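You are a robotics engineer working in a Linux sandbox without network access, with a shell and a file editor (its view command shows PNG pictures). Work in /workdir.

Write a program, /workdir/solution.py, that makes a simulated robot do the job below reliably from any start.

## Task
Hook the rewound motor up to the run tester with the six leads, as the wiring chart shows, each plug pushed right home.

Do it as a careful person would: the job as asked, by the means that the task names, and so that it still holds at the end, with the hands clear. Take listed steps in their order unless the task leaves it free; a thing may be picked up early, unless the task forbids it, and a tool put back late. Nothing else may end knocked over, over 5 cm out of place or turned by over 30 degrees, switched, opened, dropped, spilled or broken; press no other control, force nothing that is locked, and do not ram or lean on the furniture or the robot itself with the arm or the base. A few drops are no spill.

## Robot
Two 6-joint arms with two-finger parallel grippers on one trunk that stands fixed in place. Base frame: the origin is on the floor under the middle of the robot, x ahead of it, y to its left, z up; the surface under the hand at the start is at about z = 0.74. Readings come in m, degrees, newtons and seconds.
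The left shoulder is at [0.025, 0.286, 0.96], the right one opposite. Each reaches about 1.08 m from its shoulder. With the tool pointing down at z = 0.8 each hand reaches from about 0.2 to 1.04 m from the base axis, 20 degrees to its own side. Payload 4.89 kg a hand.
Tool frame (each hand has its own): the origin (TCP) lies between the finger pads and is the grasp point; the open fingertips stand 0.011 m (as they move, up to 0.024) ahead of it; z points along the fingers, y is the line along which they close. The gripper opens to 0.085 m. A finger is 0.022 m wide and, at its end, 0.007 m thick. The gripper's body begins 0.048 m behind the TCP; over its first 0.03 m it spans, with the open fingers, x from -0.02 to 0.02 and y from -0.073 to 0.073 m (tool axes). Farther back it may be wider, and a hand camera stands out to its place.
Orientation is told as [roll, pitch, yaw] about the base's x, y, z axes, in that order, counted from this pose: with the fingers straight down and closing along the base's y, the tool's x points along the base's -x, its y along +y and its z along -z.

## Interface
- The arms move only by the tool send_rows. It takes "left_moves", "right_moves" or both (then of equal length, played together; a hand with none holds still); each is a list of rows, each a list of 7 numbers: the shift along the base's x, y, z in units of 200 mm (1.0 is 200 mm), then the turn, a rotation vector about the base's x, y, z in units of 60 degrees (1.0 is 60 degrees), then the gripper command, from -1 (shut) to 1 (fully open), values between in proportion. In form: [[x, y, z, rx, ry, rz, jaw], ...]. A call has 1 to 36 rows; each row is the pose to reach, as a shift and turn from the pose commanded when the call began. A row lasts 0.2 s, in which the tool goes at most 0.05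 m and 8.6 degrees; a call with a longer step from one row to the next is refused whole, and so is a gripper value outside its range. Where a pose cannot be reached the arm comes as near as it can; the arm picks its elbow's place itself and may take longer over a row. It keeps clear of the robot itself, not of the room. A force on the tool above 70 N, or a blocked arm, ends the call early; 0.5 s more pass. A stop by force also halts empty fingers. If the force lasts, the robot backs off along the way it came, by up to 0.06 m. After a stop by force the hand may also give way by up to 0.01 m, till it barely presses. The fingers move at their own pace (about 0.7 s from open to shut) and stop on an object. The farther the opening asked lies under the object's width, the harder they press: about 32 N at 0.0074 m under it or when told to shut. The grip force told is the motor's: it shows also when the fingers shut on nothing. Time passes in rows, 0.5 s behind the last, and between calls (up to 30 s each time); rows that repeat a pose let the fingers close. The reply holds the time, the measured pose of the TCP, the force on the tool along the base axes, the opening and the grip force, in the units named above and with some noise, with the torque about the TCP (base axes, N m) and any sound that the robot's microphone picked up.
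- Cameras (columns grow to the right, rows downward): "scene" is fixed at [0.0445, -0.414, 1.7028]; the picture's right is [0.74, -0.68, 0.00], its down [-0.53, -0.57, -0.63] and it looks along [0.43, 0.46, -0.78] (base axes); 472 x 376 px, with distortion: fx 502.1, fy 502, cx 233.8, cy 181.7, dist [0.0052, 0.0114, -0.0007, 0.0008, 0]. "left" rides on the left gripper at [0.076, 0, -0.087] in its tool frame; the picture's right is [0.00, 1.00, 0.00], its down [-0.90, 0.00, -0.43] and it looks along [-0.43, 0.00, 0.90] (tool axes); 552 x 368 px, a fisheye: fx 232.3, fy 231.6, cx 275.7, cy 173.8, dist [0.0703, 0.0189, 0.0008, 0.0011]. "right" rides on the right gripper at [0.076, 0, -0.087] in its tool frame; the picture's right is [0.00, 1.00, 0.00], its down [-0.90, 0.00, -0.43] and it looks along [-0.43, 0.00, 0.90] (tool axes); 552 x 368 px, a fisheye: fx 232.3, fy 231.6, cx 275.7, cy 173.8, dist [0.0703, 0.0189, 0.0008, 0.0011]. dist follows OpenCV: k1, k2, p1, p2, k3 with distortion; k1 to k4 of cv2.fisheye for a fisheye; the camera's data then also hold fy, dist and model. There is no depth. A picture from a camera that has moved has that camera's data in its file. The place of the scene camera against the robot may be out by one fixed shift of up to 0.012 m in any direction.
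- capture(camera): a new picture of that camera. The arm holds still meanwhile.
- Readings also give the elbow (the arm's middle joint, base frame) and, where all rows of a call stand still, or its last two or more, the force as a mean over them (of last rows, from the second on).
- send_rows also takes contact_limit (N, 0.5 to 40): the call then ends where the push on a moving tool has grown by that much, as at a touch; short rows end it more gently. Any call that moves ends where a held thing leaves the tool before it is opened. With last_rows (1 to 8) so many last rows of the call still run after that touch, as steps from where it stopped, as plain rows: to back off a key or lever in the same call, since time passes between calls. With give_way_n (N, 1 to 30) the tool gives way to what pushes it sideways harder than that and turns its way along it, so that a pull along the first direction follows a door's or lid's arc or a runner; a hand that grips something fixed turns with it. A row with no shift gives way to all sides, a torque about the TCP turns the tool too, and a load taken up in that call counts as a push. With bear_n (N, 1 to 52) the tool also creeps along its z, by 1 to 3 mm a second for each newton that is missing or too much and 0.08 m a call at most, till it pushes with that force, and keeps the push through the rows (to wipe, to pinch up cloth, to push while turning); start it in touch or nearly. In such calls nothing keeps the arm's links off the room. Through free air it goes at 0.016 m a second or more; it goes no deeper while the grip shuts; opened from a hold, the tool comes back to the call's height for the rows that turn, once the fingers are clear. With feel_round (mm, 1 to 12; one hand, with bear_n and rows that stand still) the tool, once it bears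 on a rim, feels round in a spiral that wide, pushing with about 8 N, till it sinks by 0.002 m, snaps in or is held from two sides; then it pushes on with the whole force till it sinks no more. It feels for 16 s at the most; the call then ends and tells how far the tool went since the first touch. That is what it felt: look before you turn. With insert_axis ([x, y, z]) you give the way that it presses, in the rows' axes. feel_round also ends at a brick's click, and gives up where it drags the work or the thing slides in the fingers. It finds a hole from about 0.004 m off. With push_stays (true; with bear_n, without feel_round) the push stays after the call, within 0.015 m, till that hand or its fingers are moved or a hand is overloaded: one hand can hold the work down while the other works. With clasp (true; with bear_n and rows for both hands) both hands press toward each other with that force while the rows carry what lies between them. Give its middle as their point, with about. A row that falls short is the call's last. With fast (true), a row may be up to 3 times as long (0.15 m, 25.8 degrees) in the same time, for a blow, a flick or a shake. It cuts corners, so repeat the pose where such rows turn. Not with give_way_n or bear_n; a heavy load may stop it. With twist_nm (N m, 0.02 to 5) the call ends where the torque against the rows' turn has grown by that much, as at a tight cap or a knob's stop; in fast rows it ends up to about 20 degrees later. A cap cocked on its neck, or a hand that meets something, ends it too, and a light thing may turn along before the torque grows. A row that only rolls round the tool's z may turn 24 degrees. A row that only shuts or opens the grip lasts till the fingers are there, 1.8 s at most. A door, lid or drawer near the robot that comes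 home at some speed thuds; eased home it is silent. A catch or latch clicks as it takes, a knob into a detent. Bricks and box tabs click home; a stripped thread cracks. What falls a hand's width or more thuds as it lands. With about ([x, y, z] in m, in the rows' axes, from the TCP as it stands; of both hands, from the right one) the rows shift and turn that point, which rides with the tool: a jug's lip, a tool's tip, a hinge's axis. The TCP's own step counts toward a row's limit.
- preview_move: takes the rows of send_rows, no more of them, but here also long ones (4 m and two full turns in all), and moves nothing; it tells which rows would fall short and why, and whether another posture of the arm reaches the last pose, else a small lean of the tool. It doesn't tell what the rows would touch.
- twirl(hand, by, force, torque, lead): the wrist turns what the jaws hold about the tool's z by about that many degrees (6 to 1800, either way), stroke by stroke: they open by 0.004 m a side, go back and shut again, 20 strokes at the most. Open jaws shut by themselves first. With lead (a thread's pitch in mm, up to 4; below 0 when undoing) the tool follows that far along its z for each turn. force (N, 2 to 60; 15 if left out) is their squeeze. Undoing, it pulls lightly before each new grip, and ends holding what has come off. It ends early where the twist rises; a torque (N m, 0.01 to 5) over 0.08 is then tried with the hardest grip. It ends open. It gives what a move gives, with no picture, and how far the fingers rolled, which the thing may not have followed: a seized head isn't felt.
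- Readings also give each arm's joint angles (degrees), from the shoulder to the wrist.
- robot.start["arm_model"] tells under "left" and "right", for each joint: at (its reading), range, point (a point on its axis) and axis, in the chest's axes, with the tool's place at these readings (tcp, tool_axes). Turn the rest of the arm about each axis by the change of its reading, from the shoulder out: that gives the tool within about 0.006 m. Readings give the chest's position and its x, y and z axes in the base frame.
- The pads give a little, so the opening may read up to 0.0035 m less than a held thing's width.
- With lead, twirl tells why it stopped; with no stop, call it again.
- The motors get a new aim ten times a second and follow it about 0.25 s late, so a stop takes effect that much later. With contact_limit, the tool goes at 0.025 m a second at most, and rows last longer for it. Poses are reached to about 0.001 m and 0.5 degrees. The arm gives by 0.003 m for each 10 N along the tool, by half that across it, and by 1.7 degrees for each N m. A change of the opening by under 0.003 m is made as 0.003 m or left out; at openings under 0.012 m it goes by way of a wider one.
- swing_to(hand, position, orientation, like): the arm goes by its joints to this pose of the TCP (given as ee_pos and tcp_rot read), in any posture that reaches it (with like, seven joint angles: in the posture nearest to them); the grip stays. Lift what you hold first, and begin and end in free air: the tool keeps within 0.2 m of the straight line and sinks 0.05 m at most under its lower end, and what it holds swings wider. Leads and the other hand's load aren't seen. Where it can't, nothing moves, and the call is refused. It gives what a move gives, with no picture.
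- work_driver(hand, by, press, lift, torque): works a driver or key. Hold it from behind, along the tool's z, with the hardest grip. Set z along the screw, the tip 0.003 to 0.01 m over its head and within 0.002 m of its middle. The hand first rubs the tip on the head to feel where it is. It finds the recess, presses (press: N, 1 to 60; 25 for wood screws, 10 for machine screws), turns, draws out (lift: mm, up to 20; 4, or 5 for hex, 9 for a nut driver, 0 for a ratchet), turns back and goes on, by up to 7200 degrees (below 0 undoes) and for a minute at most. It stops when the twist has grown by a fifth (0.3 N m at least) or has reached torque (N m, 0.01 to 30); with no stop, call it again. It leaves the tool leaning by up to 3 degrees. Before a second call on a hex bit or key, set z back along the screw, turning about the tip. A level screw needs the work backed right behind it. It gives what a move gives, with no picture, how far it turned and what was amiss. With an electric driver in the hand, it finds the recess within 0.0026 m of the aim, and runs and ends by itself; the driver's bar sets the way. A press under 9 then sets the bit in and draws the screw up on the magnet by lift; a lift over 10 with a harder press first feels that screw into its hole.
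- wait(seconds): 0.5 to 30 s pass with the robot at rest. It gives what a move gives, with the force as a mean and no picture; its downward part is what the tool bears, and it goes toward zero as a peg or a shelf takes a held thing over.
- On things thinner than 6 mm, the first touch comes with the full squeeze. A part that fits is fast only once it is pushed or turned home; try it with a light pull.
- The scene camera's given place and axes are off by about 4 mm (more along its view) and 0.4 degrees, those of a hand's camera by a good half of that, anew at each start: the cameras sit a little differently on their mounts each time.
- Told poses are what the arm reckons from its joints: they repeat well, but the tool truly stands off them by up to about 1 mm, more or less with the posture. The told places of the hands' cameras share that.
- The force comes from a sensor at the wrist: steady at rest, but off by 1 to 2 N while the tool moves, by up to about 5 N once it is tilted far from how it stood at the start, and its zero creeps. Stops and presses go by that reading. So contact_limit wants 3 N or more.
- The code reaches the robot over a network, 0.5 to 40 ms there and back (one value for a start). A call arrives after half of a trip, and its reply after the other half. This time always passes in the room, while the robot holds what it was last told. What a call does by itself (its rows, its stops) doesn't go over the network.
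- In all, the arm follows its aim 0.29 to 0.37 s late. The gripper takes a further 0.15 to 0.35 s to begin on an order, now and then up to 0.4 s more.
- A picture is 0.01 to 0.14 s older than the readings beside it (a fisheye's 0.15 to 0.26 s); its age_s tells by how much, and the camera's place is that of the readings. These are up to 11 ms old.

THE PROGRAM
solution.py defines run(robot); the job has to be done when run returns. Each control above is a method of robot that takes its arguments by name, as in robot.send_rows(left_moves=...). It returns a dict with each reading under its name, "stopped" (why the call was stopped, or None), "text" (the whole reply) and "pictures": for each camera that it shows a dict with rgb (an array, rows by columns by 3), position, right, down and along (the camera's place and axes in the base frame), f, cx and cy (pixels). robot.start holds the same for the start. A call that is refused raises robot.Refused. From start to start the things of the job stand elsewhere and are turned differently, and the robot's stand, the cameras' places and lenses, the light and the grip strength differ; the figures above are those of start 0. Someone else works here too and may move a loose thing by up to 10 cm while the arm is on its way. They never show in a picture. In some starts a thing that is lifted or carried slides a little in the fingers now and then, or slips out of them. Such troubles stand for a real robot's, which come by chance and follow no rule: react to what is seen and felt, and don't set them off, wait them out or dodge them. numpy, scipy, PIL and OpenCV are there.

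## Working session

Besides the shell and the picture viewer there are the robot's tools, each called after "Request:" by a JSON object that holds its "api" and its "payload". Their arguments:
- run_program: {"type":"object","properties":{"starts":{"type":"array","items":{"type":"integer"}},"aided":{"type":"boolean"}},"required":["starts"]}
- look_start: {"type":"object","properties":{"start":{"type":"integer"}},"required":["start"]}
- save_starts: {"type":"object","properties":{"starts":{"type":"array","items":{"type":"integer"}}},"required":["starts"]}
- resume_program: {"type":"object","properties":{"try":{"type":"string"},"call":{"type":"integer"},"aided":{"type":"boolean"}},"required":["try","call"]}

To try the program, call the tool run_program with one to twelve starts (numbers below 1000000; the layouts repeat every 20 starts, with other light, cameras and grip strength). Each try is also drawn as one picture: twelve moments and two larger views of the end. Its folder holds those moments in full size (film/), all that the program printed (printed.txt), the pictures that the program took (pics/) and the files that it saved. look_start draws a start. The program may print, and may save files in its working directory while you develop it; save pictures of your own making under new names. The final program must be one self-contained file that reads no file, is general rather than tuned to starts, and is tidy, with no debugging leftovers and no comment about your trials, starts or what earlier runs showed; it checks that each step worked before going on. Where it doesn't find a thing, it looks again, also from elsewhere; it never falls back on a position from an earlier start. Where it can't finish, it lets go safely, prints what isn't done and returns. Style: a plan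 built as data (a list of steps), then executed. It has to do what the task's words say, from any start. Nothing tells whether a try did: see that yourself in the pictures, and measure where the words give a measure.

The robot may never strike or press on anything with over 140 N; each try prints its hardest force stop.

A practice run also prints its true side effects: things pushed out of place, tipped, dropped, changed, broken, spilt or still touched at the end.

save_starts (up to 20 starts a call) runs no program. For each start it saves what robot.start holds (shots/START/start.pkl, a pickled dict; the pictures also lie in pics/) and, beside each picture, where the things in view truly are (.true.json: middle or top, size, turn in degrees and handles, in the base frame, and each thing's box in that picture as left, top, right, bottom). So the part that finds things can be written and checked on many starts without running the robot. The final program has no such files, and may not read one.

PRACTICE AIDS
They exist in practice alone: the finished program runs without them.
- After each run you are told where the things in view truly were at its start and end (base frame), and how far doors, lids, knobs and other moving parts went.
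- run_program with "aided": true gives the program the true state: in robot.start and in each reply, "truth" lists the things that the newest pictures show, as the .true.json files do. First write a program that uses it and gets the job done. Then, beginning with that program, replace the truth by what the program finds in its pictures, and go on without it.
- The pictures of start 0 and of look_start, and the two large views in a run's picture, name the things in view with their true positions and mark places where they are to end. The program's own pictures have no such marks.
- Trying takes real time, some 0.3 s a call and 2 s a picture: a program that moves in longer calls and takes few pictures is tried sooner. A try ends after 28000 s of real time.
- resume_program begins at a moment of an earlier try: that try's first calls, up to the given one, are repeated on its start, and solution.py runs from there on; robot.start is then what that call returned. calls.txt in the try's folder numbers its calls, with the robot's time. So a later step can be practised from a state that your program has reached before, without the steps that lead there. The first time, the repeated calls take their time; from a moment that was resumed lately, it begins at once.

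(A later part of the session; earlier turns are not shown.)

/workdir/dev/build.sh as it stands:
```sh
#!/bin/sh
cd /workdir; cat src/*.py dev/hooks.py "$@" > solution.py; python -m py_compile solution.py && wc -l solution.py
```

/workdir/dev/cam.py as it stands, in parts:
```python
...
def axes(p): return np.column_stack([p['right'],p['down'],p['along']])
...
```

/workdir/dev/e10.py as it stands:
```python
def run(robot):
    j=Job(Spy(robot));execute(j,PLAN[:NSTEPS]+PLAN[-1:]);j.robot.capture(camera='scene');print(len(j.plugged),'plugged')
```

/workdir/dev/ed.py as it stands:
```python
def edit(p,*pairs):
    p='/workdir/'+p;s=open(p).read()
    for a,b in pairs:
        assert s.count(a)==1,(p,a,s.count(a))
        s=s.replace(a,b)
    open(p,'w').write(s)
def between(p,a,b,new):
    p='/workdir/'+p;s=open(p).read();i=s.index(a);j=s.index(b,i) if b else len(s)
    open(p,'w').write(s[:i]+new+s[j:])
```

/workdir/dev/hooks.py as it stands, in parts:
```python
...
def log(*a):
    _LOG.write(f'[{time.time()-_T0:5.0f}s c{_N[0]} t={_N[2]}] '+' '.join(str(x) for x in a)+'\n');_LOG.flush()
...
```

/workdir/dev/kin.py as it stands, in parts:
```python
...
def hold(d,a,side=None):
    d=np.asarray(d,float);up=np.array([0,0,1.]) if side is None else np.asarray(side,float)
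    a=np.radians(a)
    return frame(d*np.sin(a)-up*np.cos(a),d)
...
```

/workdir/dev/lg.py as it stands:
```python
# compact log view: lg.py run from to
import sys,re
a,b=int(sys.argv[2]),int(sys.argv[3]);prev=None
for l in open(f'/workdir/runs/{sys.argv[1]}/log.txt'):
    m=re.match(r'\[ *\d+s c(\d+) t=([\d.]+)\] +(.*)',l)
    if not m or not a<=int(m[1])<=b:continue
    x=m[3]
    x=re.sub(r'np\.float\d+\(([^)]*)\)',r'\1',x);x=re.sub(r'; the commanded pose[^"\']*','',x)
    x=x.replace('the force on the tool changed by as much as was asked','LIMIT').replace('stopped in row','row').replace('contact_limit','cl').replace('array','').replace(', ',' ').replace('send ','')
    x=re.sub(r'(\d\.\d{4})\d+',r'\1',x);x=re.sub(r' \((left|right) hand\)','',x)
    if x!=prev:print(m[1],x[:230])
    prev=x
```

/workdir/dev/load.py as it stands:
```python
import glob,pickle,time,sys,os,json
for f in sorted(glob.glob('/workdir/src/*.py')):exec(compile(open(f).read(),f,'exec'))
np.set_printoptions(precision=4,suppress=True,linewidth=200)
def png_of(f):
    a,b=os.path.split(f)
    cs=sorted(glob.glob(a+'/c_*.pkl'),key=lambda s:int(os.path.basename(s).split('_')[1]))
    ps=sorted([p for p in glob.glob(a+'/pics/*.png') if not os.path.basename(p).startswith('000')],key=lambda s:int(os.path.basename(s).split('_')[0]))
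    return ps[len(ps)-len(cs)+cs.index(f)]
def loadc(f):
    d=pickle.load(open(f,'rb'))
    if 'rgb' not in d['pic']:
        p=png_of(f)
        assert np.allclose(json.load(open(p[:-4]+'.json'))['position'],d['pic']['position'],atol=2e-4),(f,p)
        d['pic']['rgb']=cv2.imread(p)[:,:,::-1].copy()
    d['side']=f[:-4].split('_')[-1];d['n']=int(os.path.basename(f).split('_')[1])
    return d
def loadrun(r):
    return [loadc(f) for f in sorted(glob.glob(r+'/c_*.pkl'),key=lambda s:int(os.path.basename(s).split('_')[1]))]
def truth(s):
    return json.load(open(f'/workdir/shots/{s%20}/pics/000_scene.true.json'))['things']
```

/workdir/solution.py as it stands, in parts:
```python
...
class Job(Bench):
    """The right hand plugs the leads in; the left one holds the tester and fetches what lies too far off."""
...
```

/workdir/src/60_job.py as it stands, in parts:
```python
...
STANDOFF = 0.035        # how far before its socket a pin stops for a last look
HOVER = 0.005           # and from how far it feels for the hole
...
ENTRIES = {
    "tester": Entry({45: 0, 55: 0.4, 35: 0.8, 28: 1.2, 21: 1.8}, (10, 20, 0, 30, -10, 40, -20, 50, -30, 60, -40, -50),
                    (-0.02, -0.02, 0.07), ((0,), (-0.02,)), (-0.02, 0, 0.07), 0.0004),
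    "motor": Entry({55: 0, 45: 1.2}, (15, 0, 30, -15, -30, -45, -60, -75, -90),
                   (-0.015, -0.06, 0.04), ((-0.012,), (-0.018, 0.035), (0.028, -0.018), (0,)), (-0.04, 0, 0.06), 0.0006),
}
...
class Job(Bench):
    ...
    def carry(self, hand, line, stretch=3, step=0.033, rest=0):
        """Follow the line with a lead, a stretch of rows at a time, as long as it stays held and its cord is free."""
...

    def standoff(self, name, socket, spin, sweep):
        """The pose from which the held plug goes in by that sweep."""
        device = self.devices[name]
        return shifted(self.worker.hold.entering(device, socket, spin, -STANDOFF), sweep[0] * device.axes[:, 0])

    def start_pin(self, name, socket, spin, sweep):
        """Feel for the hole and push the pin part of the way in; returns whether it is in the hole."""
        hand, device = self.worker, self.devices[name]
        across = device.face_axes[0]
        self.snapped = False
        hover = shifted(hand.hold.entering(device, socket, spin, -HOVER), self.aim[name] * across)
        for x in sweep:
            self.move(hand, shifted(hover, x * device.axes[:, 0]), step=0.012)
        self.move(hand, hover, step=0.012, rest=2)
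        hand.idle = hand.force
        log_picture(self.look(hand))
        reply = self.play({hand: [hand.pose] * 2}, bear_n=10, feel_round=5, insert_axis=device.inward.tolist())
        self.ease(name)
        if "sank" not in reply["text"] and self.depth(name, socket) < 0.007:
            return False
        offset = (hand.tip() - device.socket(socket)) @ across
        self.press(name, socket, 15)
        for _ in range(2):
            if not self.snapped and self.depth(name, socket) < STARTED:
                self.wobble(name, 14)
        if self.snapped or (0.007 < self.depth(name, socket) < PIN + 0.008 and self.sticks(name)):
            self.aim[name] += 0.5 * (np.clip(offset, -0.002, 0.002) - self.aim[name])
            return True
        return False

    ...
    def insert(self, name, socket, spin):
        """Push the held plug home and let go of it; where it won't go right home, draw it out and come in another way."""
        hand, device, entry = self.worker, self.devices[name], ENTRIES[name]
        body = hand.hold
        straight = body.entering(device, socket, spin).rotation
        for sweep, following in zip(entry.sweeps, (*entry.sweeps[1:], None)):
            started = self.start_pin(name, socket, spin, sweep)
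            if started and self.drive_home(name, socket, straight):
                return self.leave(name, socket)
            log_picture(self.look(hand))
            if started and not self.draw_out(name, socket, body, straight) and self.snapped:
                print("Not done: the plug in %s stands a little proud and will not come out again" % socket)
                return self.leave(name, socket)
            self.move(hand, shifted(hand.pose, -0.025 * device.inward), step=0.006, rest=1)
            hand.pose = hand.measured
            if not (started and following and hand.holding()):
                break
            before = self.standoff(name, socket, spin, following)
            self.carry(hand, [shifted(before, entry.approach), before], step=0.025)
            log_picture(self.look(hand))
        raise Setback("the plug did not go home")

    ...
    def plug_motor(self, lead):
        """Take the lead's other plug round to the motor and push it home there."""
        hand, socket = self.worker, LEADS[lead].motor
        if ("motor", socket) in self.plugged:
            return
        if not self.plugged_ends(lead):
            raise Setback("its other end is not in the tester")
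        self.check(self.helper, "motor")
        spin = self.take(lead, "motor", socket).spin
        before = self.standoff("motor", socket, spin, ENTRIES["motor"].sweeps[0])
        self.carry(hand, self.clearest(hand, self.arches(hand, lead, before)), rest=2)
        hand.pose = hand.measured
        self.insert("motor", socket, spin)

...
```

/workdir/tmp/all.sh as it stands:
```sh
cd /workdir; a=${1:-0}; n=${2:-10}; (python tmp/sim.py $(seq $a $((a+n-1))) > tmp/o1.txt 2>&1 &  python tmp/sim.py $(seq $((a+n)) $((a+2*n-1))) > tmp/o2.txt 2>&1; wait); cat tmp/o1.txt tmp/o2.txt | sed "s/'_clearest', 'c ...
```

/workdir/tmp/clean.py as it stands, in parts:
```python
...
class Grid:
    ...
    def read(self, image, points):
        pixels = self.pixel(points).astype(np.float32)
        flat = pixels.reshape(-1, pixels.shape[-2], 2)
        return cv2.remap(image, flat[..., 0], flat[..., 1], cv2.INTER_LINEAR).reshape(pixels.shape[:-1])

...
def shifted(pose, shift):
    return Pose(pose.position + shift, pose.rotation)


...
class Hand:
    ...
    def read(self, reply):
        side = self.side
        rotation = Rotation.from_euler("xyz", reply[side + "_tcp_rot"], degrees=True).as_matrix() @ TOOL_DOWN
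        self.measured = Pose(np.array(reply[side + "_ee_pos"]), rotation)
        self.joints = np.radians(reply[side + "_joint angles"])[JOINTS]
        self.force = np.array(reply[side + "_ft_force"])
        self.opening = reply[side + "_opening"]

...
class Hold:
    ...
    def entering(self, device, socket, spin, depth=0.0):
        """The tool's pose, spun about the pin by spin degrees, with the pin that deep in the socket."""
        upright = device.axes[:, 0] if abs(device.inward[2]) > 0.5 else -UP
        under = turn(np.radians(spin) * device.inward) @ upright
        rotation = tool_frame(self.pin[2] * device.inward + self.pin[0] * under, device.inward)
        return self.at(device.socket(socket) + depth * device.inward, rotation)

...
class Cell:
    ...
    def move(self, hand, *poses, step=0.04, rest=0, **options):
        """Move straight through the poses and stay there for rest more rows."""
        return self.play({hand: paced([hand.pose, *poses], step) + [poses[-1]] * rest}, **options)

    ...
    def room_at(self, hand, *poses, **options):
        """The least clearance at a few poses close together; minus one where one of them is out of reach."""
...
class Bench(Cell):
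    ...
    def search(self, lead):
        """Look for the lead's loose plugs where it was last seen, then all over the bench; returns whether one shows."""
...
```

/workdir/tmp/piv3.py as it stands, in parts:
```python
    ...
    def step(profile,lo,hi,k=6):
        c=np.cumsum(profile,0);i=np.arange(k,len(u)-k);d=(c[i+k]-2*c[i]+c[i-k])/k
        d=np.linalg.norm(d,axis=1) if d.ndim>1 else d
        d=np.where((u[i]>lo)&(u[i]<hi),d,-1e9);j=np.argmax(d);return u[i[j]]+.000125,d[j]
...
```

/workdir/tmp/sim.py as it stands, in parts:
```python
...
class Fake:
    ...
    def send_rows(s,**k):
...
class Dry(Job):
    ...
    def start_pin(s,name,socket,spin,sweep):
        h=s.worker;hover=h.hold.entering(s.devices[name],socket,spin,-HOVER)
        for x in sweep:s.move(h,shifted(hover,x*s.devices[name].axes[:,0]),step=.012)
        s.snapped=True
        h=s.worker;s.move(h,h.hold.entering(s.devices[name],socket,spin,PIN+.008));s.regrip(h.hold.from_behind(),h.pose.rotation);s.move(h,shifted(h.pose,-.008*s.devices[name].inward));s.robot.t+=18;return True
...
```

```bash
cd /workdir && python - <<'E'
exec(open('/workdir/dev/ed.py').read())
edit('src/60_job.py',
('''    def standoff(self, name, socket, spin, sweep):
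        """The pose from which the held plug goes in by that sweep."""
        device = self.devices[name]
        return shifted(self.worker.hold.entering(device, socket, spin, -STANDOFF), sweep[0] * device.axes[:, 0])
''','''    def standoff(self, name, socket, spin, behind, distance=STANDOFF):
        """The pose with the held pin at that distance from the socket's face and that far behind its hole."""
        device = self.devices[name]
        return shifted(self.worker.hold.entering(device, socket, spin, -distance), behind * device.axes[:, 0])

    def sweeps(self, name, socket, spin):
        """The ways to sweep cords off the socket for which the hand has room, best first."""
        first, *others = ENTRIES[name].sweeps
        return [first, *(sweep for sweep in others if self.room_at(
            self.worker, *(self.standoff(name, socket, spin, behind) for behind in sweep), fingers=False) > 0)]
'''),
('''        hover = shifted(hand.hold.entering(device, socket, spin, -HOVER), self.aim[name] * across)
        for x in sweep:
            self.move(hand, shifted(hover, x * device.axes[:, 0]), step=0.012)
        self.move(hand, hover, step=0.012, rest=2)
''','''        for behind in sweep:
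            self.move(hand, self.standoff(name, socket, spin, behind, HOVER), step=0.012)
        self.move(hand, shifted(self.standoff(name, socket, spin, 0, HOVER), self.aim[name] * across), step=0.012, rest=2)
'''),
('''        hand, device, entry = self.worker, self.devices[name], ENTRIES[name]
        body = hand.hold
        straight = body.entering(device, socket, spin).rotation
        for sweep, following in zip(entry.sweeps, (*entry.sweeps[1:], None)):
''','''        hand, device, sweeps = self.worker, self.devices[name], self.sweeps(name, socket, spin)
        body = hand.hold
        straight = body.entering(device, socket, spin).rotation
        for sweep, following in zip(sweeps, (*sweeps[1:], None)):
'''),
('''            before = self.standoff(name, socket, spin, following)
            self.carry(hand, [shifted(before, entry.approach), before], step=0.025)
''','''            before = self.standoff(name, socket, spin, following[0])
            self.carry(hand, [shifted(before, ENTRIES[name].approach), before], step=0.025)
'''),
('ENTRIES["motor"].sweeps[0])','ENTRIES["motor"].sweeps[0][0])'))
edit('tmp/sim.py',("h=s.worker;hover=h.hold.entering(s.devices[name],socket,spin,-HOVER)\n        for x in sweep:s.move(h,shifted(hover,x*s.devices[name].axes[:,0]),step=.012)","h=s.worker\n        for x in sweep:s.move(h,s.standoff(name,socket,spin,x,HOVER),step=.012)"))
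E
grep -n "approach\|def start_pin" -A0 tmp/60_job_040.py | head; grep -n '"motor": Entry' -A2 tmp/60_job_040.py; sed -n '/def start_pin/,/def drive_home/p' tmp/60_job_040.py | head -30
(RETRY=1 N=3 sh tmp/all.sh 10 2) 2>&1 | cut -c1-260
```

```text
18:Entry = namedtuple("Entry", "tilts spins approach retreat give")
--
53:                         before, shifted(before, entry.approach)]
--
155:                       *turning([front, beside], level, goal.rotation, 0), shifted(goal, ENTRIES["motor"].approach), goal]
--
486:    def start_pin(self, name, socket, spin):
--
590:        self.lay_out(lead, roll, shifted(at(-STANDOFF), ENTRIES["tester"].approach))
22:    "motor": Entry({55: 0, 45: 1.2}, (15, 0, 30, -15, -30, -45, -60, -75, -90),
23-                   (-0.01, -0.06, 0.04), (-0.04, 0, 0.06), 0.0006),
24-}
    def start_pin(self, name, socket, spin):
        """Feel for the hole and push the pin part of the way in; returns whether it is in the hole."""
        hand, device = self.worker, self.devices[name]
        across = device.face_axes[0]
        self.snapped = False
        self.move(hand, shifted(hand.hold.entering(device, socket, spin, -HOVER), self.aim[name] * across),
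                  step=0.012, rest=2)
        hand.idle = hand.force
        log_picture(self.look(hand))
        reply = self.play({hand: [hand.pose] * 2}, bear_n=10, feel_round=5, insert_axis=device.inward.tolist())
        self.ease(name)
        if "sank" not in reply["text"] and self.depth(name, socket) < 0.007:
            return False
        offset = (hand.tip() - device.socket(socket)) @ across
        self.press(name, socket, 15)
        for _ in range(2):
            if not self.snapped and self.depth(name, socket) < STARTED:
                self.wobble(name, 14)
        if self.snapped or (0.007 < self.depth(name, socket) < PIN + 0.008 and self.sticks(name)):
            self.aim[name] += 0.5 * (np.clip(offset, -0.002, 0.002) - self.aim[name])
            return True
        return False

    def drive_home(self, name, socket, spin):
10 [w2] 11 [w2]  
   SETBACK (plug_motor, (green,)) the plug did not go home in [plug_motor, insert]
12 [w2] 13 [w2] 
```

```bash
cd /workdir && cat > tmp/n_prov.py <<'E'
NSTEPS=25
_pm=Job.plug_motor;_E=ENTRIES["motor"]
def _plug(s,lead):
    ENTRIES["motor"]=_E._replace(sweeps=((0.012,),)+_E.sweeps[:3]) if 'white' in lead else _E
    return _pm(s,lead)
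Job.plug_motor=_plug
E
sh dev/build.sh dev/e10.py tmp/n_prov.py && cp solution.py tmp/full_041.py
```

```text
1843 solution.py
```

Request:
{"api": "run_program", "payload": {"starts": [89,77,80,74]}}

```text
start 89: the program ran to its end; ended at 1246 s after 932 calls; force stops 0; side effects: none; picture: runs/041_start89/film.png
truly, at the start (base frame, m): red lead middle [0.39, -0.232, 0.742]; red plug middle [0.417, -0.084, 0.746], turned 162.0 degrees; red plug middle [0.455, -0.096, 0.746], turned -17.0 degrees; yellow lead middle [0.264, 0.22, 0.73]; yellow plug middle [0.342, 0.095, 0.746], turned 27.0 degrees; yellow plug middle [0.305, 0.076, 0.746], turned 27.0 degrees; blue lead middle [0.616, -0.359, 0.742]; blue plug middle [0.466, -0.342, 0.746], turned -104.0 degrees; blue plug middle [0.476, -0.303, 0.746], turned 77.0 degrees; green lead middle [0.465, 0.154, 0.742]; green plug middle [0.465, 0.003, 0.746], turned -31.0 degrees; green plug middle [0.431, 0.023, 0.746], turned 150.0 degrees; white lead middle [0.281, -0.243, 0.74]; white plug middle [0.312, -0.095, 0.746], turned -20.0 degrees; white plug middle [0.35, -0.108, 0.746], turned -20.0 degrees; white lead middle [0.531, 0.388, 0.742]
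truly, at the end (base frame, m): red lead middle [0.459, 0.154, 0.817]; red plug middle [0.492, 0.012, 0.792], turned 92.0 degrees; red plug middle [0.522, 0.216, 0.902], turned 9.0 degrees; yellow lead middle [0.47, 0.07, 0.824]; yellow plug middle [0.493, -0.024, 0.792], turned 92.0 degrees; yellow plug middle [0.527, 0.175, 0.902], turned 9.0 degrees; blue lead middle [0.48, 0.069, 0.819]; blue plug middle [0.495, -0.06, 0.792], turned 92.0 degrees; blue plug middle [0.533, 0.133, 0.902], turned 11.0 degrees; green lead middle [0.512, 0.063, 0.868]; green plug middle [0.568, 0.222, 0.902], turned 28.0 degrees; green plug middle [0.496, -0.096, 0.792], turned -88.0 degrees; white lead middle [0.516, 0.016, 0.861]; white plug middle [0.573, 0.181, 0.902], turned 118.0 degrees; white plug middle [0.498, -0.132, 0.792], turned -88.0 degrees; white lead middle [0.497, 0.003, 0.845]
12 plugged

start 77: the program ran to its end; ended at 1525 s after 1061 calls; force stops 0; side effects: none; picture: runs/041_start77/film.png
truly, at the start (base frame, m): red lead middle [0.442, -0.302, 0.743]; red plug middle [0.465, -0.161, 0.746], turned -179.0 degrees; red plug middle [0.48, -0.151, 0.746], turned 170.0 degrees; yellow lead middle [0.413, 0.174, 0.742]; yellow plug middle [0.401, 0.023, 0.746], turned -12.0 degrees; yellow plug middle [0.362, 0.032, 0.746], turned 169.0 degrees; blue lead middle [0.656, -0.405, 0.742]; blue plug middle [0.54, -0.502, 0.746], turned -58.0 degrees; blue plug middle [0.518, -0.468, 0.746], turned 123.0 degrees; green lead middle [0.476, 0.125, 0.742]; green plug middle [0.497, -0.025, 0.746], turned 0.0 degrees; green plug middle [0.457, -0.025, 0.746], turned -179.0 degrees; white lead middle [0.416, -0.217, 0.743]; white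 plug middle [0.384, -0.072, 0.746], turned -169.0 degrees; white plug middle [0.407, -0.067, 0.746], turned -171.0 degrees; white lead middle [0.571, 0.455, 0.742]
truly, at the end (base frame, m): red lead middle [0.574, 0.035, 0.85]; red plug middle [0.587, 0.185, 0.902], turned 82.0 degrees; red plug middle [0.566, -0.034, 0.792], turned -102.0 degrees; yellow lead middle [0.521, 0.094, 0.812]; yellow plug middle [0.557, -0.069, 0.792], turned 76.0 degrees; yellow plug middle [0.582, 0.144, 0.902], turned -17.0 degrees; blue lead middle [0.557, 0.006, 0.816]; blue plug middle [0.549, -0.104, 0.792], turned 76.0 degrees; blue plug middle [0.577, 0.102, 0.902], turned -15.0 degrees; green lead middle [0.566, 0.024, 0.854]; green plug middle [0.541, -0.139, 0.792], turned 76.0 degrees; green plug middle [0.632, 0.18, 0.902], turned -6.0 degrees; white lead middle [0.557, -0.038, 0.854]; white plug middle [0.627, 0.138, 0.902], turned -29.0 degrees; white plug middle [0.533, -0.174, 0.792], turned -101.0 degrees; white lead middle [0.548, -0.041, 0.847]
12 plugged

start 80: the program ran to its end; ended at 1772 s after 1252 calls; force stops 0; side effects: none; picture: runs/041_start80/film.png
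truly, at the start (base frame, m): red lead middle [0.455, -0.227, 0.743]; red plug middle [0.393, -0.089, 0.746], turned 16.0 degrees; red plug middle [0.431, -0.077, 0.746], turned -165.0 degrees; yellow lead middle [0.382, 0.259, 0.743]; yellow plug middle [0.337, 0.119, 0.746], turned 34.0 degrees; yellow plug middle [0.316, 0.122, 0.746], turned 164.0 degrees; blue lead middle [0.61, -0.378, 0.742]; blue plug middle [0.46, -0.392, 0.746], turned -93.0 degrees; blue plug middle [0.461, -0.352, 0.746], turned 89.0 degrees; green lead middle [0.406, 0.149, 0.743]; green plug middle [0.455, 0.005, 0.746], turned 10.0 degrees; green plug middle [0.416, 0.001, 0.746], turned 9.0 degrees; white lead middle [0.399, -0.128, 0.742]; white plug middle [0.322, 0.002, 0.746], turned -157.0 degrees; white plug middle [0.358, 0.018, 0.746], turned 25.0 degrees; white lead middle [0.478, 0.408, 0.742]
truly, at the end (base frame, m): red lead middle [0.44, 0.148, 0.829]; red plug middle [0.527, 0.232, 0.902], turned 131.0 degrees; red plug middle [0.47, 0.005, 0.792], turned -74.0 degrees; yellow lead middle [0.503, 0.069, 0.835]; yellow plug middle [0.48, -0.03, 0.792], turned 104.0 degrees; yellow plug middle [0.524, 0.19, 0.902], turned -12.0 degrees; blue lead middle [0.465, 0.068, 0.825]; blue plug middle [0.489, -0.065, 0.792], turned -75.0 degrees; blue plug middle [0.521, 0.148, 0.902], turned -3.0 degrees; green lead middle [0.522, 0.033, 0.874]; green plug middle [0.499, -0.099, 0.792], turned 105.0 degrees; green plug middle [0.573, 0.229, 0.902], turned -165.0 degrees; white lead middle [0.506, 0.018, 0.865]; white plug middle [0.57, 0.187, 0.902], turned -13.0 degrees; white plug middle [0.508, -0.134, 0.792], turned 105.0 degrees; white lead middle [0.509, -0.014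, 0.869]
12 plugged

start 74: the program ran to its end; ended at 1224 s after 858 calls; force stops 0; side effects: none; picture: runs/041_start74/film.png
truly, at the start (base frame, m): red lead middle [0.465, -0.207, 0.742]; red plug middle [0.414, -0.064, 0.746], turned -168.0 degrees; red plug middle [0.453, -0.056, 0.746], turned 13.0 degrees; yellow lead middle [0.338, 0.226, 0.742]; yellow plug middle [0.364, 0.077, 0.746], turned 2.0 degrees; yellow plug middle [0.324, 0.076, 0.746], turned -177.0 degrees; blue lead middle [0.638, -0.387, 0.742]; blue plug middle [0.506, -0.459, 0.746], turned -69.0 degrees; blue plug middle [0.492, -0.422, 0.746], turned 112.0 degrees; green lead middle [0.444, 0.17, 0.742]; green plug middle [0.453, 0.019, 0.746], turned -4.0 degrees; green plug middle [0.413, 0.022, 0.746], turned 177.0 degrees; white lead middle [0.303, -0.179, 0.742]; white plug middle [0.325, -0.029, 0.746], turned 164.0 degrees; white plug middle [0.364, -0.04, 0.746], turned -15.0 degrees; white lead middle [0.525, 0.349, 0.742]
truly, at the end (base frame, m): red lead middle [0.467, 0.095, 0.813]; red plug middle [0.483, -0.046, 0.792], turned -83.0 degrees; red plug middle [0.537, 0.174, 0.902], turned 12.0 degrees; yellow lead middle [0.458, 0.066, 0.818]; yellow plug middle [0.487, -0.081, 0.792], turned 95.0 degrees; yellow plug middle [0.544, 0.133, 0.902], turned -119.0 degrees; blue lead middle [0.488, 0.013, 0.816]; blue plug middle [0.491, -0.117, 0.792], turned -83.0 degrees; blue plug middle [0.551, 0.091, 0.902], turned 15.0 degrees; green lead middle [0.523, 0.009, 0.874]; green plug middle [0.495, -0.153, 0.792], turned 96.0 degrees; green plug middle [0.582, 0.182, 0.902], turned -8.0 degrees; white lead middle [0.522, -0.025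, 0.87]; white plug middle [0.589, 0.141, 0.902], turned 28.0 degrees; white plug middle [0.499, -0.189, 0.792], turned -84.0 degrees; white lead middle [0.539, -0.072, 0.872]
12 plugged
```

```bash
cd /workdir && cat > tmp/fin.py <<'E'
import re,glob,sys
tab={}
for f in sorted(glob.glob('runs/%s*/log.txt'%sys.argv[1])):
    s=f.split('start')[1].split('/')[0];step=None
    for l in open(f):
        if '=====' in l: step=l.split('=====')[1].strip()
        m=re.search(r'GAUGE ([-\d.]+)',l)
        if m:tab.setdefault(s,{}).setdefault(step,[]).append(m[1])
        m=re.search(r'DRAW ([-\d.]+)',l)
        if m:
            t=tab.setdefault(s,{}).setdefault(step,[])
            if not t or t[-1]!='D':t.append('D')
        if 'SETBACK' in l and step and step.startswith('plug'):tab.setdefault(s,{}).setdefault(step,[]).append('S')
for dev in('motor','tester'):
    print(dev)
    for s,t in tab.items():print(s,' | '.join(','.join(t.get('plug_%s %s'%(dev,c),'-')) for c in('red','yellow','blue','green','first white','second white')))
E
python tmp/fin.py 041; python dev/sum.py 041; python tmp/p2.py "second white" P2 041_start89 041_start77 041_start80 041_start74
```

```text
motor
74 -0.9 | -1.4 | -0.9 | -1.5 | -0.5 | -1.6
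77 -0.4 | S,S,-1.1 | -0.3 | -4.8 | S,-1.0 | -2.4
80 -4.8 | -0.3,-10.2 | -0.5,-1.8,D,-9.6 | 0.3,-10.3 | -10.5 | -1.7,-7.0,D,-3.3,-7.1,D,S,D,-12.8
89 0.3 | -0.6 | -1.0 | -1.4 | -1.4 | -1.8
tester
74 -4.3 | 0.1,-2.3 | -0.5,-2.2 | S,-0.6,-2.3 | -1.7 | -2.5
77 -2.2 | -2.2 | -4.2 | -1.7 | -2.4 | -3.1
80 -6.9 | -2.8 | -3.8 | S,S,-6.6 | -3.4 | -7.4
89 S,-1.0 | -2.0 | -0.0 | S,0.1 | -1.9 | -1.1
## 041_start74
  416 tester green: 419 B | 431 cord is caught | 440 B | 443 TOW
  540 motor green: 551 B
## 041_start77
  45 tester red: 45 B | 50 TOW | 88 B
  282 motor yellow: 323 plug did not go home x2 | 385 B
  583 tester green: 586 B | 591 TOW
  802 motor w1: 850 plug did not go home
## 041_start80
  450 tester green: 465 cord is caught | 479 B | 482 TOW | 526 B | 529 TOW | 592 tester is not where it was
  923 motor w2: 1124 plug did not go home
## 041_start89
  56 tester red: 71 lead slipped out of fingers
  434 tester green: 434 B | 437 TOW | 482 B | 521 lead slipped out of fingers
```

View /workdir/tmp/m.png

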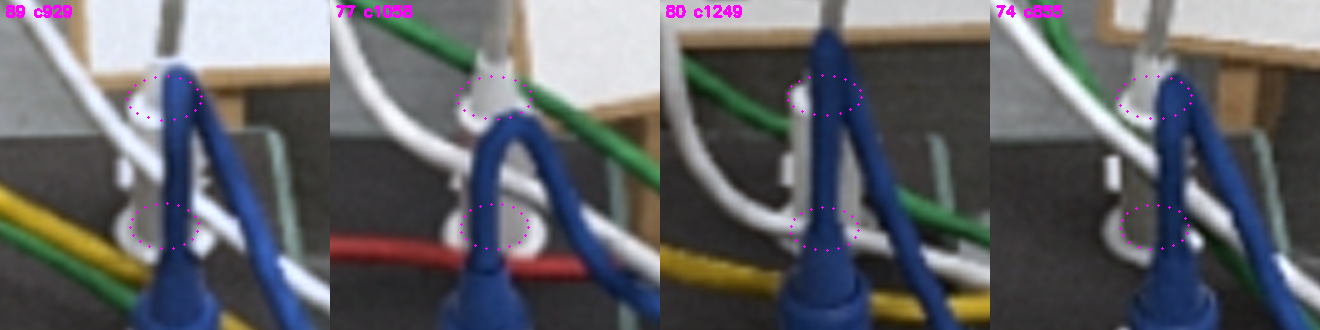

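```bash
cd /workdir; for s in 80 74 77; do echo "## $s"; grep -B6 "GAUGE" runs/041_start$s/log.txt | grep -v "^--" | grep "contact_limit\|GAUGE\|WOBBLE" | sed 's/^\[ *[0-9]*s //; s/t=[0-9.]*\] *//; s/{.contact_limit.: 8}//' | cut -c1-200 | paste - - - | sed 's/  */ /g' | cut -c1-250 | head -$([ $s = 80 ] && echo 24 || echo 6); done
```

```text
## 80
c103 WOBBLE 23.4 20.8	c107 send R6 p=[0.4572, -0.0085, 0.8021] r=[-13.8, 44.0, -176.9] F=[-1.1, 0.4, 1.1] o=0.0115 ["stopped in row 6 (right hand): the force on the tool changed by as much as was asked; the commanded pose	c107 GAUGE -6.9
c162 WOBBLE 23.4 24.0	c166 send R7 p=[0.5213, 0.2346, 0.9402] r=[-0.1, -35.2, -19.2] F=[0.0, 0.7, 0.5] o=0.0115 ["stopped in row 7 (right hand): the force on the tool changed by as much as was asked; the commanded pose no	c166 GAUGE -4.8
c229 WOBBLE 23.4 22.5	c233 send R7 p=[0.4615, -0.0444, 0.7999] r=[-13.8, 44.2, -177.1] F=[1.9, -0.4, 0.2] o=0.0115 ["stopped in row 5 (right hand): the force on the tool changed by as much as was asked; the commanded pose	c233 GAUGE -2.8
c282 WOBBLE 23.4 23.9	c286 send R7 p=[0.522, 0.1923, 0.9448] r=[-0.2, -34.9, -19.1] F=[-0.6, -0.1, 0.4] o=0.0101 ["stopped in row 6 (right hand): the force on the tool changed by as much as was asked; the commanded pose n	c286 GAUGE -0.3
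c288 WOBBLE 29.9 29.7	c292 send R7 p=[0.5256, 0.1904, 0.9349] r=[-0.1, -34.9, -19.5] F=[-1.6, -2.4, 3.8] o=0.0112 	c292 GAUGE -10.2
c358 WOBBLE 32.4 32.9	c362 send R7 p=[0.4707, -0.0791, 0.7982] r=[-13.9, 44.0, -177.0] F=[-1.1, 0.6, 0.0] o=0.0108 ["stopped in row 5 (right hand): the force on the tool changed by as much as was asked; the commanded pose	c362 GAUGE -3.8
c407 WOBBLE 23.4 22.6	c411 send R7 p=[0.5176, 0.1502, 0.9446] r=[0.2, -35.0, -19.7] F=[-0.7, 0.7, 0.2] o=0.0101 ["stopped in row 6 (right hand): the force on the tool changed by as much as was asked; the commanded pose no	c411 GAUGE -0.5
c413 WOBBLE 29.9 33.4	c417 send R7 p=[0.52, 0.1496, 0.9433] r=[-0.3, -35.1, -19.4] F=[0.6, -0.9, -0.9] o=0.0104 ["stopped in row 6 (right hand): the force on the tool changed by as much as was asked; the commanded pose no	c417 GAUGE -1.8
c443 WOBBLE 23.4 23.3	c447 send R7 p=[0.5235, 0.1476, 0.9354] r=[0.3, -35.2, -19.8] F=[1.5, 1.2, 0.9] o=0.0108 ["stopped in row 7 (right hand): the force on the tool changed by as much as was asked; the commanded pose now	c447 GAUGE -9.6
c675 WOBBLE 32.4 34.2	c679 send R6 p=[0.462, -0.1085, 0.8005] r=[-12.1, 34.2, -173.2] F=[4.5, 1.2, -0.3] o=0.0115 ["stopped in row 6 (right hand): the force on the tool changed by as much as was asked; the commanded pose 	c679 GAUGE -6.6
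c733 WOBBLE 23.4 25.3	c737 send R7 p=[0.5707, 0.2286, 0.9453] r=[0.6, -35.8, -4.8] F=[0.5, 1.1, 3.0] o=0.0068 ["stopped in row 6 (right hand): the force on the tool changed by as much as was asked; the commanded pose now 	c737 GAUGE 0.3
c739 WOBBLE 29.9 18.0	c743 send R7 p=[0.5756, 0.2287, 0.9347] r=[0.2, -35.5, -4.3] F=[2.6, 1.2, -2.5] o=0.0112 ["stopped in row 5 (right hand): the force on the tool changed by as much as was asked; the commanded pose now	c743 GAUGE -10.3
c797 WOBBLE 23.4 18.7	c801 send R6 p=[0.4737, -0.1532, 0.798] r=[-61.8, 10.5, 175.4] F=[-0.1, -0.9, 2.2] o=0.0108 ["stopped in row 5 (right hand): the force on the tool changed by as much as was asked; the commanded pose 	c801 GAUGE -3.4
c851 WOBBLE 23.4 20.6	c855 send R7 p=[0.5699, 0.1882, 0.9345] r=[0.1, -35.2, -4.0] F=[-0.2, 1.0, -0.1] o=0.0191 	c855 GAUGE -10.5
c915 WOBBLE 32.4 29.8	c919 send R6 p=[0.4863, -0.1866, 0.7996] r=[-51.9, 13.4, 177.8] F=[-1.1, -0.7, 1.5] o=0.0104 ["stopped in row 5 (right hand): the force on the tool changed by as much as was asked; the commanded pose	c919 GAUGE -7.4
c973 WOBBLE 23.4 25.9	c977 send R7 p=[0.562, 0.1461, 0.9434] r=[-0.2, -35.0, -4.5] F=[-1.1, 0.5, -0.4] o=0.0115 ["stopped in row 7 (right hand): the force on the tool changed by as much as was asked; the commanded pose no	c977 GAUGE -1.7
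c979 WOBBLE 29.9 16.3	c983 send R7 p=[0.5621, 0.1457, 0.938] r=[0.1, -35.2, -4.6] F=[-1.8, 0.2, -1.0] o=0.0115 ["stopped in row 7 (right hand): the force on the tool changed by as much as was asked; the commanded pose now	c983 GAUGE -7.0
c1022 WOBBLE 23.4 23.9	c1026 send R7 p=[0.5631, 0.1454, 0.9417] r=[-0.5, -35.2, -4.4] F=[-1.6, 0.3, -4.1] o=0.0115 ["stopped in row 7 (right hand): the force on the tool changed by as much as was asked; the commanded pose 	c1026 GAUGE -3.3
c1028 WOBBLE 29.9 17.0	c1032 send R7 p=[0.5644, 0.1454, 0.938] r=[-0.3, -35.1, -4.5] F=[-0.9, 0.8, -0.7] o=0.0115 ["stopped in row 7 (right hand): the force on the tool changed by as much as was asked; the commanded pose n	c1032 GAUGE -7.1
c1242 WOBBLE 23.4 24.9	c1246 send R7 p=[0.5708, 0.1455, 0.9322] r=[-0.5, -35.5, -4.1] F=[-0.1, 0.2, 3.0] o=0.0112 	c1246 GAUGE -12.8
## 74
c103 WOBBLE 32.4 25.5	c107 send R7 p=[0.4402, -0.0516, 0.801] r=[-14.1, 44.2, 177.1] F=[0.8, -3.3, 1.3] o=0.0112 ["stopped in row 6 (right hand): the force on the tool changed by as much as was asked; the commanded pose n	c107 GAUGE -4.3
c157 WOBBLE 23.4 23.8	c161 send R7 p=[0.5339, 0.1751, 0.9442] r=[-0.2, -34.7, -5.5] F=[-0.2, -1.7, 0.7] o=0.0108 ["stopped in row 7 (right hand): the force on the tool changed by as much as was asked; the commanded pose n	c161 GAUGE -0.9
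c215 WOBBLE 23.4 21.9	c219 send R7 p=[0.4428, -0.0852, 0.8008] r=[-0.2, 44.8, -174.2] F=[0.2, -3.4, 0.6] o=0.0101 ["stopped in row 6 (right hand): the force on the tool changed by as much as was asked; the commanded pose 	c219 GAUGE 0.1
c221 WOBBLE 29.9 27.9	c225 send R7 p=[0.4451, -0.0845, 0.7999] r=[0.2, 44.7, -173.9] F=[-0.6, -4.0, -0.7] o=0.0104 ["stopped in row 5 (right hand): the force on the tool changed by as much as was asked; the commanded pose	c225 GAUGE -2.3
c282 WOBBLE 23.4 22.1	c286 send R7 p=[0.5399, 0.134, 0.9437] r=[0.0, -35.0, -5.4] F=[-0.1, -1.2, 0.0] o=0.0115 ["stopped in row 7 (right hand): the force on the tool changed by as much as was asked; the commanded pose now	c286 GAUGE -1.4
c340 WOBBLE 23.4 21.7	c344 send R7 p=[0.4483, -0.1178, 0.8005] r=[14.1, 44.1, -164.6] F=[-1.2, -3.6, 1.8] o=0.0104 ["stopped in row 6 (right hand): the force on the tool changed by as much as was asked; the commanded pose	c344 GAUGE -0.5
## 77
c164 WOBBLE 23.4 20.9	c168 send R6 p=[0.5217, -0.0258, 0.7988] r=[-27.1, 41.6, 147.9] F=[-1.6, 3.4, -1.4] o=0.0105 ["stopped in row 6 (right hand): the force on the tool changed by as much as was asked; the commanded pose	c168 GAUGE -2.2
c216 WOBBLE 23.4 22.9	c220 send R7 p=[0.5786, 0.189, 0.9435] r=[-0.1, -44.9, -22.2] F=[-1.7, 2.8, 0.2] o=0.0101 ["stopped in row 7 (right hand): the force on the tool changed by as much as was asked; the commanded pose no	c220 GAUGE -0.4
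c274 WOBBLE 23.4 21.5	c278 send R7 p=[0.5147, -0.0597, 0.7999] r=[-14.1, 43.8, 156.5] F=[-1.4, 1.7, -1.0] o=0.0105 ["stopped in row 6 (right hand): the force on the tool changed by as much as was asked; the commanded pose	c278 GAUGE -2.2
c454 WOBBLE 23.4 26.8	c458 send R7 p=[0.5727, 0.1478, 0.9427] r=[0.2, -45.5, -22.2] F=[-2.0, 1.6, -1.7] o=0.0109 ["stopped in row 7 (right hand): the force on the tool changed by as much as was asked; the commanded pose n	c458 GAUGE -1.1
c517 WOBBLE 32.4 27.6	c521 send R7 p=[0.5087, -0.0955, 0.7995] r=[-14.0, 44.0, 156.5] F=[-1.6, 2.7, 0.3] o=0.0109 ["stopped in row 6 (right hand): the force on the tool changed by as much as was asked; the commanded pose 	c521 GAUGE -4.2
c576 WOBBLE 23.4 25.0	c580 send R7 p=[0.574, 0.1034, 0.9447] r=[-0.2, -35.2, -21.8] F=[-1.7, 1.5, -0.1] o=0.0105 ["stopped in row 7 (right hand): the force on the tool changed by as much as was asked; the commanded pose n	c580 GAUGE -0.3
```

```bash
cd /workdir && cat > tmp/ga.py <<'E'
import re,glob,sys
for f in sorted(glob.glob('runs/%s*/log.txt'%sys.argv[1])):
    s=f.split('start')[1].split('/')[0];L=open(f).read().split('\n');out={}
    for k,l in enumerate(L):
        if '=====' in l: step=l.split('=====')[1].strip()
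        m=re.search(r'GAUGE ([-\d.]+)',l)
        if m:
            o=[float(re.search(r' o=([\d.]+)',x)[1])*1000 for x in L[k-4:k] if ' o=' in x]
            out.setdefault(step[5:10],[]).append('%s:%s'%('/'.join('%.1f'%x for x in o),m[1]))
    for d,v in out.items():print(s,d,'  '.join(v))
E
python tmp/ga.py 041; python dev/lg.py 041_start80 845 858 | cut -c1-220; python dev/lg.py 041_start80 280 293 | cut -c1-220
```

```text
74 teste 6.8/10.1/10.1/11.2:-4.3  6.5/10.1/10.1/10.1:0.1  7.2/10.1/10.1/10.4:-2.3  6.8/10.1/10.1/10.4:-0.5  7.6/8.6/8.6/9.7:-2.2  6.5/10.1/10.1/10.4:-0.6  7.2/10.1/10.1/10.8:-2.3  7.2/10.1/10.1/10.4:-1.7  7.2/10.1/10.1/10.8:-2.5
74 motor 6.8/10.1/10.1/10.8:-0.9  6.5/10.1/10.1/11.5:-1.4  6.8/10.1/10.1/10.8:-0.9  6.1/10.1/10.1/11.2:-1.5  6.5/10.1/10.1/10.4:-0.5  6.8/10.1/10.1/11.5:-1.6
77 teste 6.2/10.1/10.1/10.5:-2.2  6.6/10.1/10.1/10.5:-2.2  7.0/10.1/10.1/10.9:-4.2  5.9/10.1/10.1/10.5:-1.7  7.0/10.1/10.1/10.9:-2.4  6.6/10.1/10.1/10.9:-3.1
77 motor 6.2/10.1/10.1/10.1:-0.4  5.5/10.1/10.1/10.9:-1.1  6.6/10.1/10.1/10.5:-0.3  5.1/10.1/10.1/10.9:-4.8  6.2/10.1/10.1/10.5:-1.0  5.5/10.1/10.1/5.9:-2.4
80 teste 6.1/10.1/10.1/11.5:-6.9  7.2/10.1/10.1/11.5:-2.8  7.2/10.1/10.1/10.8:-3.8  7.2/10.1/10.1/11.5:-6.6  7.2/10.1/10.1/10.8:-3.4  7.2/10.1/10.1/10.4:-7.4
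80 motor 6.8/10.1/10.1/11.5:-4.8  6.8/10.1/10.1/10.1:-0.3  6.1/10.1/10.1/11.2:-10.2  6.8/10.1/10.1/10.1:-0.5  7.2/10.1/10.1/10.4:-1.8  5.8/10.1/10.1/10.8:-9.6  7.2/10.1/10.1/6.8:0.3  7.9/8.6/9.4/11.2:-10.3  5.8/10.1/10.1/19.1:-10.5  7.2/10.1/10.1/11.5:-1.7  11.5/11.5/11.5/11.5:-7.0  7.2/10.1/10.1/11.5:-3.3  11.5/11.5/11.5/11.5:-7.1  5.8/10.1/10.1/11.2:-12.8
89 teste 7.2/10.1/10.1/10.4:-1.0  6.8/10.1/10.1/10.8:-2.0  6.5/10.1/10.1/10.4:-0.0  6.8/10.1/10.1/10.4:0.1  7.2/10.1/10.1/10.4:-1.9  6.5/10.1/10.1/10.4:-1.1
89 motor 6.8/10.1/10.1/10.1:0.3  6.5/10.1/10.1/10.1:-0.6  6.1/10.1/10.1/10.4:-1.0  7.2/10.1/10.1/10.4:-1.4  6.5/10.1/10.1/10.8:-1.4  7.2/10.1/10.1/11.5:-1.8
845 R1 p=[0.5523 0.1879 0.9216] r=[0.5 -36.1 -4.9] F=[-0.2 0.4 11.0] o=0.0119  ['heard: snap']
845 tip [  0.8   0.7 -18.5] 11.7
846 R1 p=[0.5525 0.188 0.9217] r=[0.4 -35.6 -4.7] F=[-2.5 2.0 0.1] o=0.0119  
847 R1 p=[0.5532 0.1877 0.9218] r=[0.4 -35.6 -4.9] F=[-0.5 2.7 0.4] o=0.0173  
848 R4 p=[0.5667 0.1872 0.944] r=[-0.1 -35.0 -4.0] F=[-0.9 1.4 -1.3] o=0.0176  
849 R1 p=[0.5668 0.1871 0.9464] r=[-0.1 -35.3 -4.1] F=[1.0 0.1 2.5] o=0.0068  
850 R1 p=[0.5668 0.1871 0.9464] r=[-0.1 -35.3 -4.1] F=[0.8 0.2 2.5] o=0.0068  
851 R13 p=[0.5692 0.187 0.9442] r=[0.4 -35.9 -4.7] F=[5.8 -0.2 19.9] o=0.0058  
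851 WOBBLE 23.4 20.6
852 R1 p=[0.5701 0.1872 0.9443] r=[-0.2 -35.0 -4.3] F=[1.0 0.6 0.5] o=0.0058  
853 R1 p=[0.57 0.1871 0.9442] r=[-0.1 -35.0 -4.3] F=[-0.9 1.1 -0.6] o=0.0101  
854 R1 p=[0.5697 0.1872 0.9456] r=[-0.1 -35.0 -4.3] F=[-1.4 1.0 -2.2] o=0.0101  
855 R7 p=[0.5699 0.1882 0.9345] r=[0.1 -35.2 -4.0] F=[-0.2 1.0 -0.1] o=0.0191 {'cl': 8} 
855 GAUGE -10.5
856 R1 p=[0.57 0.1875 0.9344] r=[0.1 -35.2 -4.0] F=[-0.3 1.1 0.0] o=0.0212  
857 R12 p=[0.53 0.1879 0.9941] r=[0.1 -35.2 -4.0] F=[0.0 1.2 -1.0] o=0.0212  
858 cap right
858 ===== plug_tester second white
858 far cost right 2.4
280 R1 p=[0.5203 0.192 0.9478] r=[0.1 -34.9 -19.4] F=[-0.3 1.1 -0.4] o=0.0065  
281 R1 p=[0.5203 0.192 0.9478] r=[0.1 -34.9 -19.4] F=[-0.4 1.0 -0.4] o=0.0065  
282 R13 p=[0.5204 0.1925 0.9464] r=[0.3 -35.7 -19.5] F=[-1.8 -3.1 23.4] o=0.0068  
282 WOBBLE 23.4 23.9
283 R1 p=[0.5209 0.1923 0.9464] r=[-0.1 -34.9 -19.2] F=[-2.1 1.0 -0.1] o=0.0068  
284 R1 p=[0.5223 0.1929 0.9464] r=[0.0 -34.9 -19.2] F=[-0.2 1.1 -0.7] o=0.0101  
285 R1 p=[0.5222 0.193 0.9482] r=[0.0 -34.9 -19.2] F=[-0.4 1.0 -0.7] o=0.0101  
286 R7 p=[0.522 0.1923 0.9448] r=[-0.2 -34.9 -19.1] F=[-0.6 -0.1 0.4] o=0.0101 {'cl': 8} ["row 6: LIMIT's line as far along as the tool go"]
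286 GAUGE -0.3
287 R1 p=[0.5224 0.1915 0.9459] r=[-0.2 -35.1 -19.1] F=[1.1 -1.5 2.2] o=0.0065  
288 R13 p=[0.5244 0.191 0.9434] r=[0.5 -35.8 -19.8] F=[3.2 -4.9 29.2] o=0.0061  
288 WOBBLE 29.9 29.7
289 R1 p=[0.5256 0.1908 0.9435] r=[-0.4 -34.9 -19.2] F=[-0.6 -1.7 -0.4] o=0.0061  
290 R1 p=[0.5261 0.1917 0.9435] r=[-0.1 -34.9 -19.3] F=[-0.3 1.1 -0.4] o=0.0101  
291 R1 p=[0.526 0.1919 0.9453] r=[-0.1 -34.9 -19.3] F=[-0.5 0.9 -0.3] o=0.0101  
292 R7 p=[0.5256 0.1904 0.9349] r=[-0.1 -34.9 -19.5] F=[-1.6 -2.4 3.8] o=0.0112 {'cl': 8} 
292 GAUGE -10.2
293 R1 p=[0.5255 0.1902 0.935] r=[-0.1 -34.9 -19.4] F=[-0.7 0.9 -0.3] o=0.0212  
```

```bash
cd /workdir && cat > solution.py <<'E'
def run(robot):
    def go(o):
        return round(robot.send_rows(right_moves=[[0,0,0,0,0,0,2*o/85-1]])['right_opening']*1000,1)
    for wide in (14,18):
        print(wide,[(o,go(wide),go(o),go(o)) for o in (7.5,8,8.5,9,9.5)])
    print([(o,go(0),go(o)) for o in (7.5,8,8.5,9,9.5)])
E
sed -n '/^def find_discs/,/^def fit_device/p' src/20_view.py | head -70
```

```text
def find_discs(view, device, reach):
    """(view, socket, pixel) for each socket whose disc shows within reach of its expected place."""
    found = [(view, socket, find_disc(view, device, socket, reach)) for socket in device.model.sockets]
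    return [f for f in found if f[2] is not None]


def misfit(device, sightings):
    return np.array([view.project(device.socket(socket)) - pixel for view, socket, pixel in sightings])


def fit_device(device, sightings, stiffness=0.02):
```

Request:
{"api": "run_program", "payload": {"starts": [80,77]}}

```text
start 80: the program ran to its end; ended at 47 s after 40 calls; force stops 0; side effects: none; picture: runs/042_start80/film.png
truly, at the start (base frame, m): red lead middle [0.455, -0.227, 0.743]; red plug middle [0.393, -0.089, 0.746], turned 16.0 degrees; red plug middle [0.431, -0.077, 0.746], turned -165.0 degrees; yellow lead middle [0.382, 0.259, 0.743]; yellow plug middle [0.337, 0.119, 0.746], turned 34.0 degrees; yellow plug middle [0.316, 0.122, 0.746], turned 164.0 degrees; blue lead middle [0.61, -0.378, 0.742]; blue plug middle [0.46, -0.392, 0.746], turned -93.0 degrees; blue plug middle [0.461, -0.352, 0.746], turned 89.0 degrees; green lead middle [0.406, 0.149, 0.743]; green plug middle [0.455, 0.005, 0.746], turned 10.0 degrees; green plug middle [0.416, 0.001, 0.746], turned 9.0 degrees; white lead middle [0.399, -0.128, 0.742]; white plug middle [0.322, 0.002, 0.746], turned -157.0 degrees; white plug middle [0.358, 0.018, 0.746], turned 25.0 degrees; white lead middle [0.478, 0.408, 0.742]
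truly, at the end (base frame, m): red lead middle [0.455, -0.227, 0.743]; red plug middle [0.393, -0.089, 0.746], turned 16.0 degrees; red plug middle [0.431, -0.077, 0.746], turned -165.0 degrees; yellow lead middle [0.382, 0.259, 0.743]; yellow plug middle [0.337, 0.119, 0.746], turned 34.0 degrees; yellow plug middle [0.316, 0.122, 0.746], turned 164.0 degrees; blue lead middle [0.61, -0.378, 0.742]; blue plug middle [0.46, -0.392, 0.746], turned -93.0 degrees; blue plug middle [0.461, -0.352, 0.746], turned 89.0 degrees; green lead middle [0.406, 0.149, 0.743]; green plug middle [0.455, 0.005, 0.746], turned 10.0 degrees; green plug middle [0.416, 0.001, 0.746], turned 9.0 degrees; white lead middle [0.399, -0.128, 0.742]; white plug middle [0.322, 0.002, 0.746], turned -157.0 degrees; white plug middle [0.358, 0.018, 0.746], turned 25.0 degrees; white lead middle [0.478, 0.408, 0.742]
14 [(7.5, 14.4, 6.8, 6.8), (8, 14.0, 7.6, 7.6), (8.5, 13.7, 7.6, 7.6), (9, 14.4, 9.4, 9.4), (9.5, 14.0, 10.1, 10.1)]
18 [(7.5, 18.0, 8.3, 8.3), (8, 18.4, 8.3, 8.3), (8.5, 17.6, 9.4, 9.4), (9, 18.0, 8.3, 8.3), (9.5, 18.4, 8.6, 8.6)]
[(7.5, 0.0, 7.9), (8, 0.0, 7.9), (8.5, 0.0, 7.9), (9, 0.0, 10.1), (9.5, 0.0, 10.1)]

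start 77: the program ran to its end; ended at 46 s after 40 calls; force stops 0; side effects: none; picture: runs/042_start77/film.png
truly, at the start (base frame, m): red lead middle [0.442, -0.302, 0.743]; red plug middle [0.465, -0.161, 0.746], turned -179.0 degrees; red plug middle [0.48, -0.151, 0.746], turned 170.0 degrees; yellow lead middle [0.413, 0.174, 0.742]; yellow plug middle [0.401, 0.023, 0.746], turned -12.0 degrees; yellow plug middle [0.362, 0.032, 0.746], turned 169.0 degrees; blue lead middle [0.656, -0.405, 0.742]; blue plug middle [0.54, -0.502, 0.746], turned -58.0 degrees; blue plug middle [0.518, -0.468, 0.746], turned 123.0 degrees; green lead middle [0.476, 0.125, 0.742]; green plug middle [0.497, -0.025, 0.746], turned 0.0 degrees; green plug middle [0.457, -0.025, 0.746], turned -179.0 degrees; white lead middle [0.416, -0.217, 0.743]; white plug middle [0.384, -0.072, 0.746], turned -169.0 degrees; white plug middle [0.407, -0.067, 0.746], turned -171.0 degrees; white lead middle [0.571, 0.455, 0.742]
truly, at the end (base frame, m): red lead middle [0.442, -0.302, 0.743]; red plug middle [0.465, -0.161, 0.746], turned -179.0 degrees; red plug middle [0.48, -0.151, 0.746], turned 170.0 degrees; yellow lead middle [0.413, 0.174, 0.742]; yellow plug middle [0.401, 0.023, 0.746], turned -12.0 degrees; yellow plug middle [0.362, 0.032, 0.746], turned 169.0 degrees; blue lead middle [0.656, -0.405, 0.742]; blue plug middle [0.54, -0.502, 0.746], turned -58.0 degrees; blue plug middle [0.518, -0.468, 0.746], turned 123.0 degrees; green lead middle [0.476, 0.125, 0.742]; green plug middle [0.497, -0.025, 0.746], turned 0.0 degrees; green plug middle [0.457, -0.025, 0.746], turned -179.0 degrees; white lead middle [0.416, -0.217, 0.743]; white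 plug middle [0.384, -0.072, 0.746], turned -169.0 degrees; white plug middle [0.407, -0.067, 0.746], turned -171.0 degrees; white lead middle [0.571, 0.455, 0.742]
14 [(7.5, 14.0, 8.6, 8.6), (8, 14.4, 9.0, 9.0), (8.5, 13.7, 9.4, 9.4), (9, 14.4, 9.0, 9.0), (9.5, 13.7, 9.7, 9.7)]
18 [(7.5, 17.5, 7.0, 7.0), (8, 18.3, 9.0, 9.0), (8.5, 17.5, 7.4, 7.4), (9, 17.5, 9.4, 9.4), (9.5, 18.3, 9.0, 9.0)]
[(7.5, 0.0, 8.2), (8, 0.0, 8.2), (8.5, 0.0, 8.2), (9, 0.0, 10.1), (9.5, 0.0, 10.1)]
```

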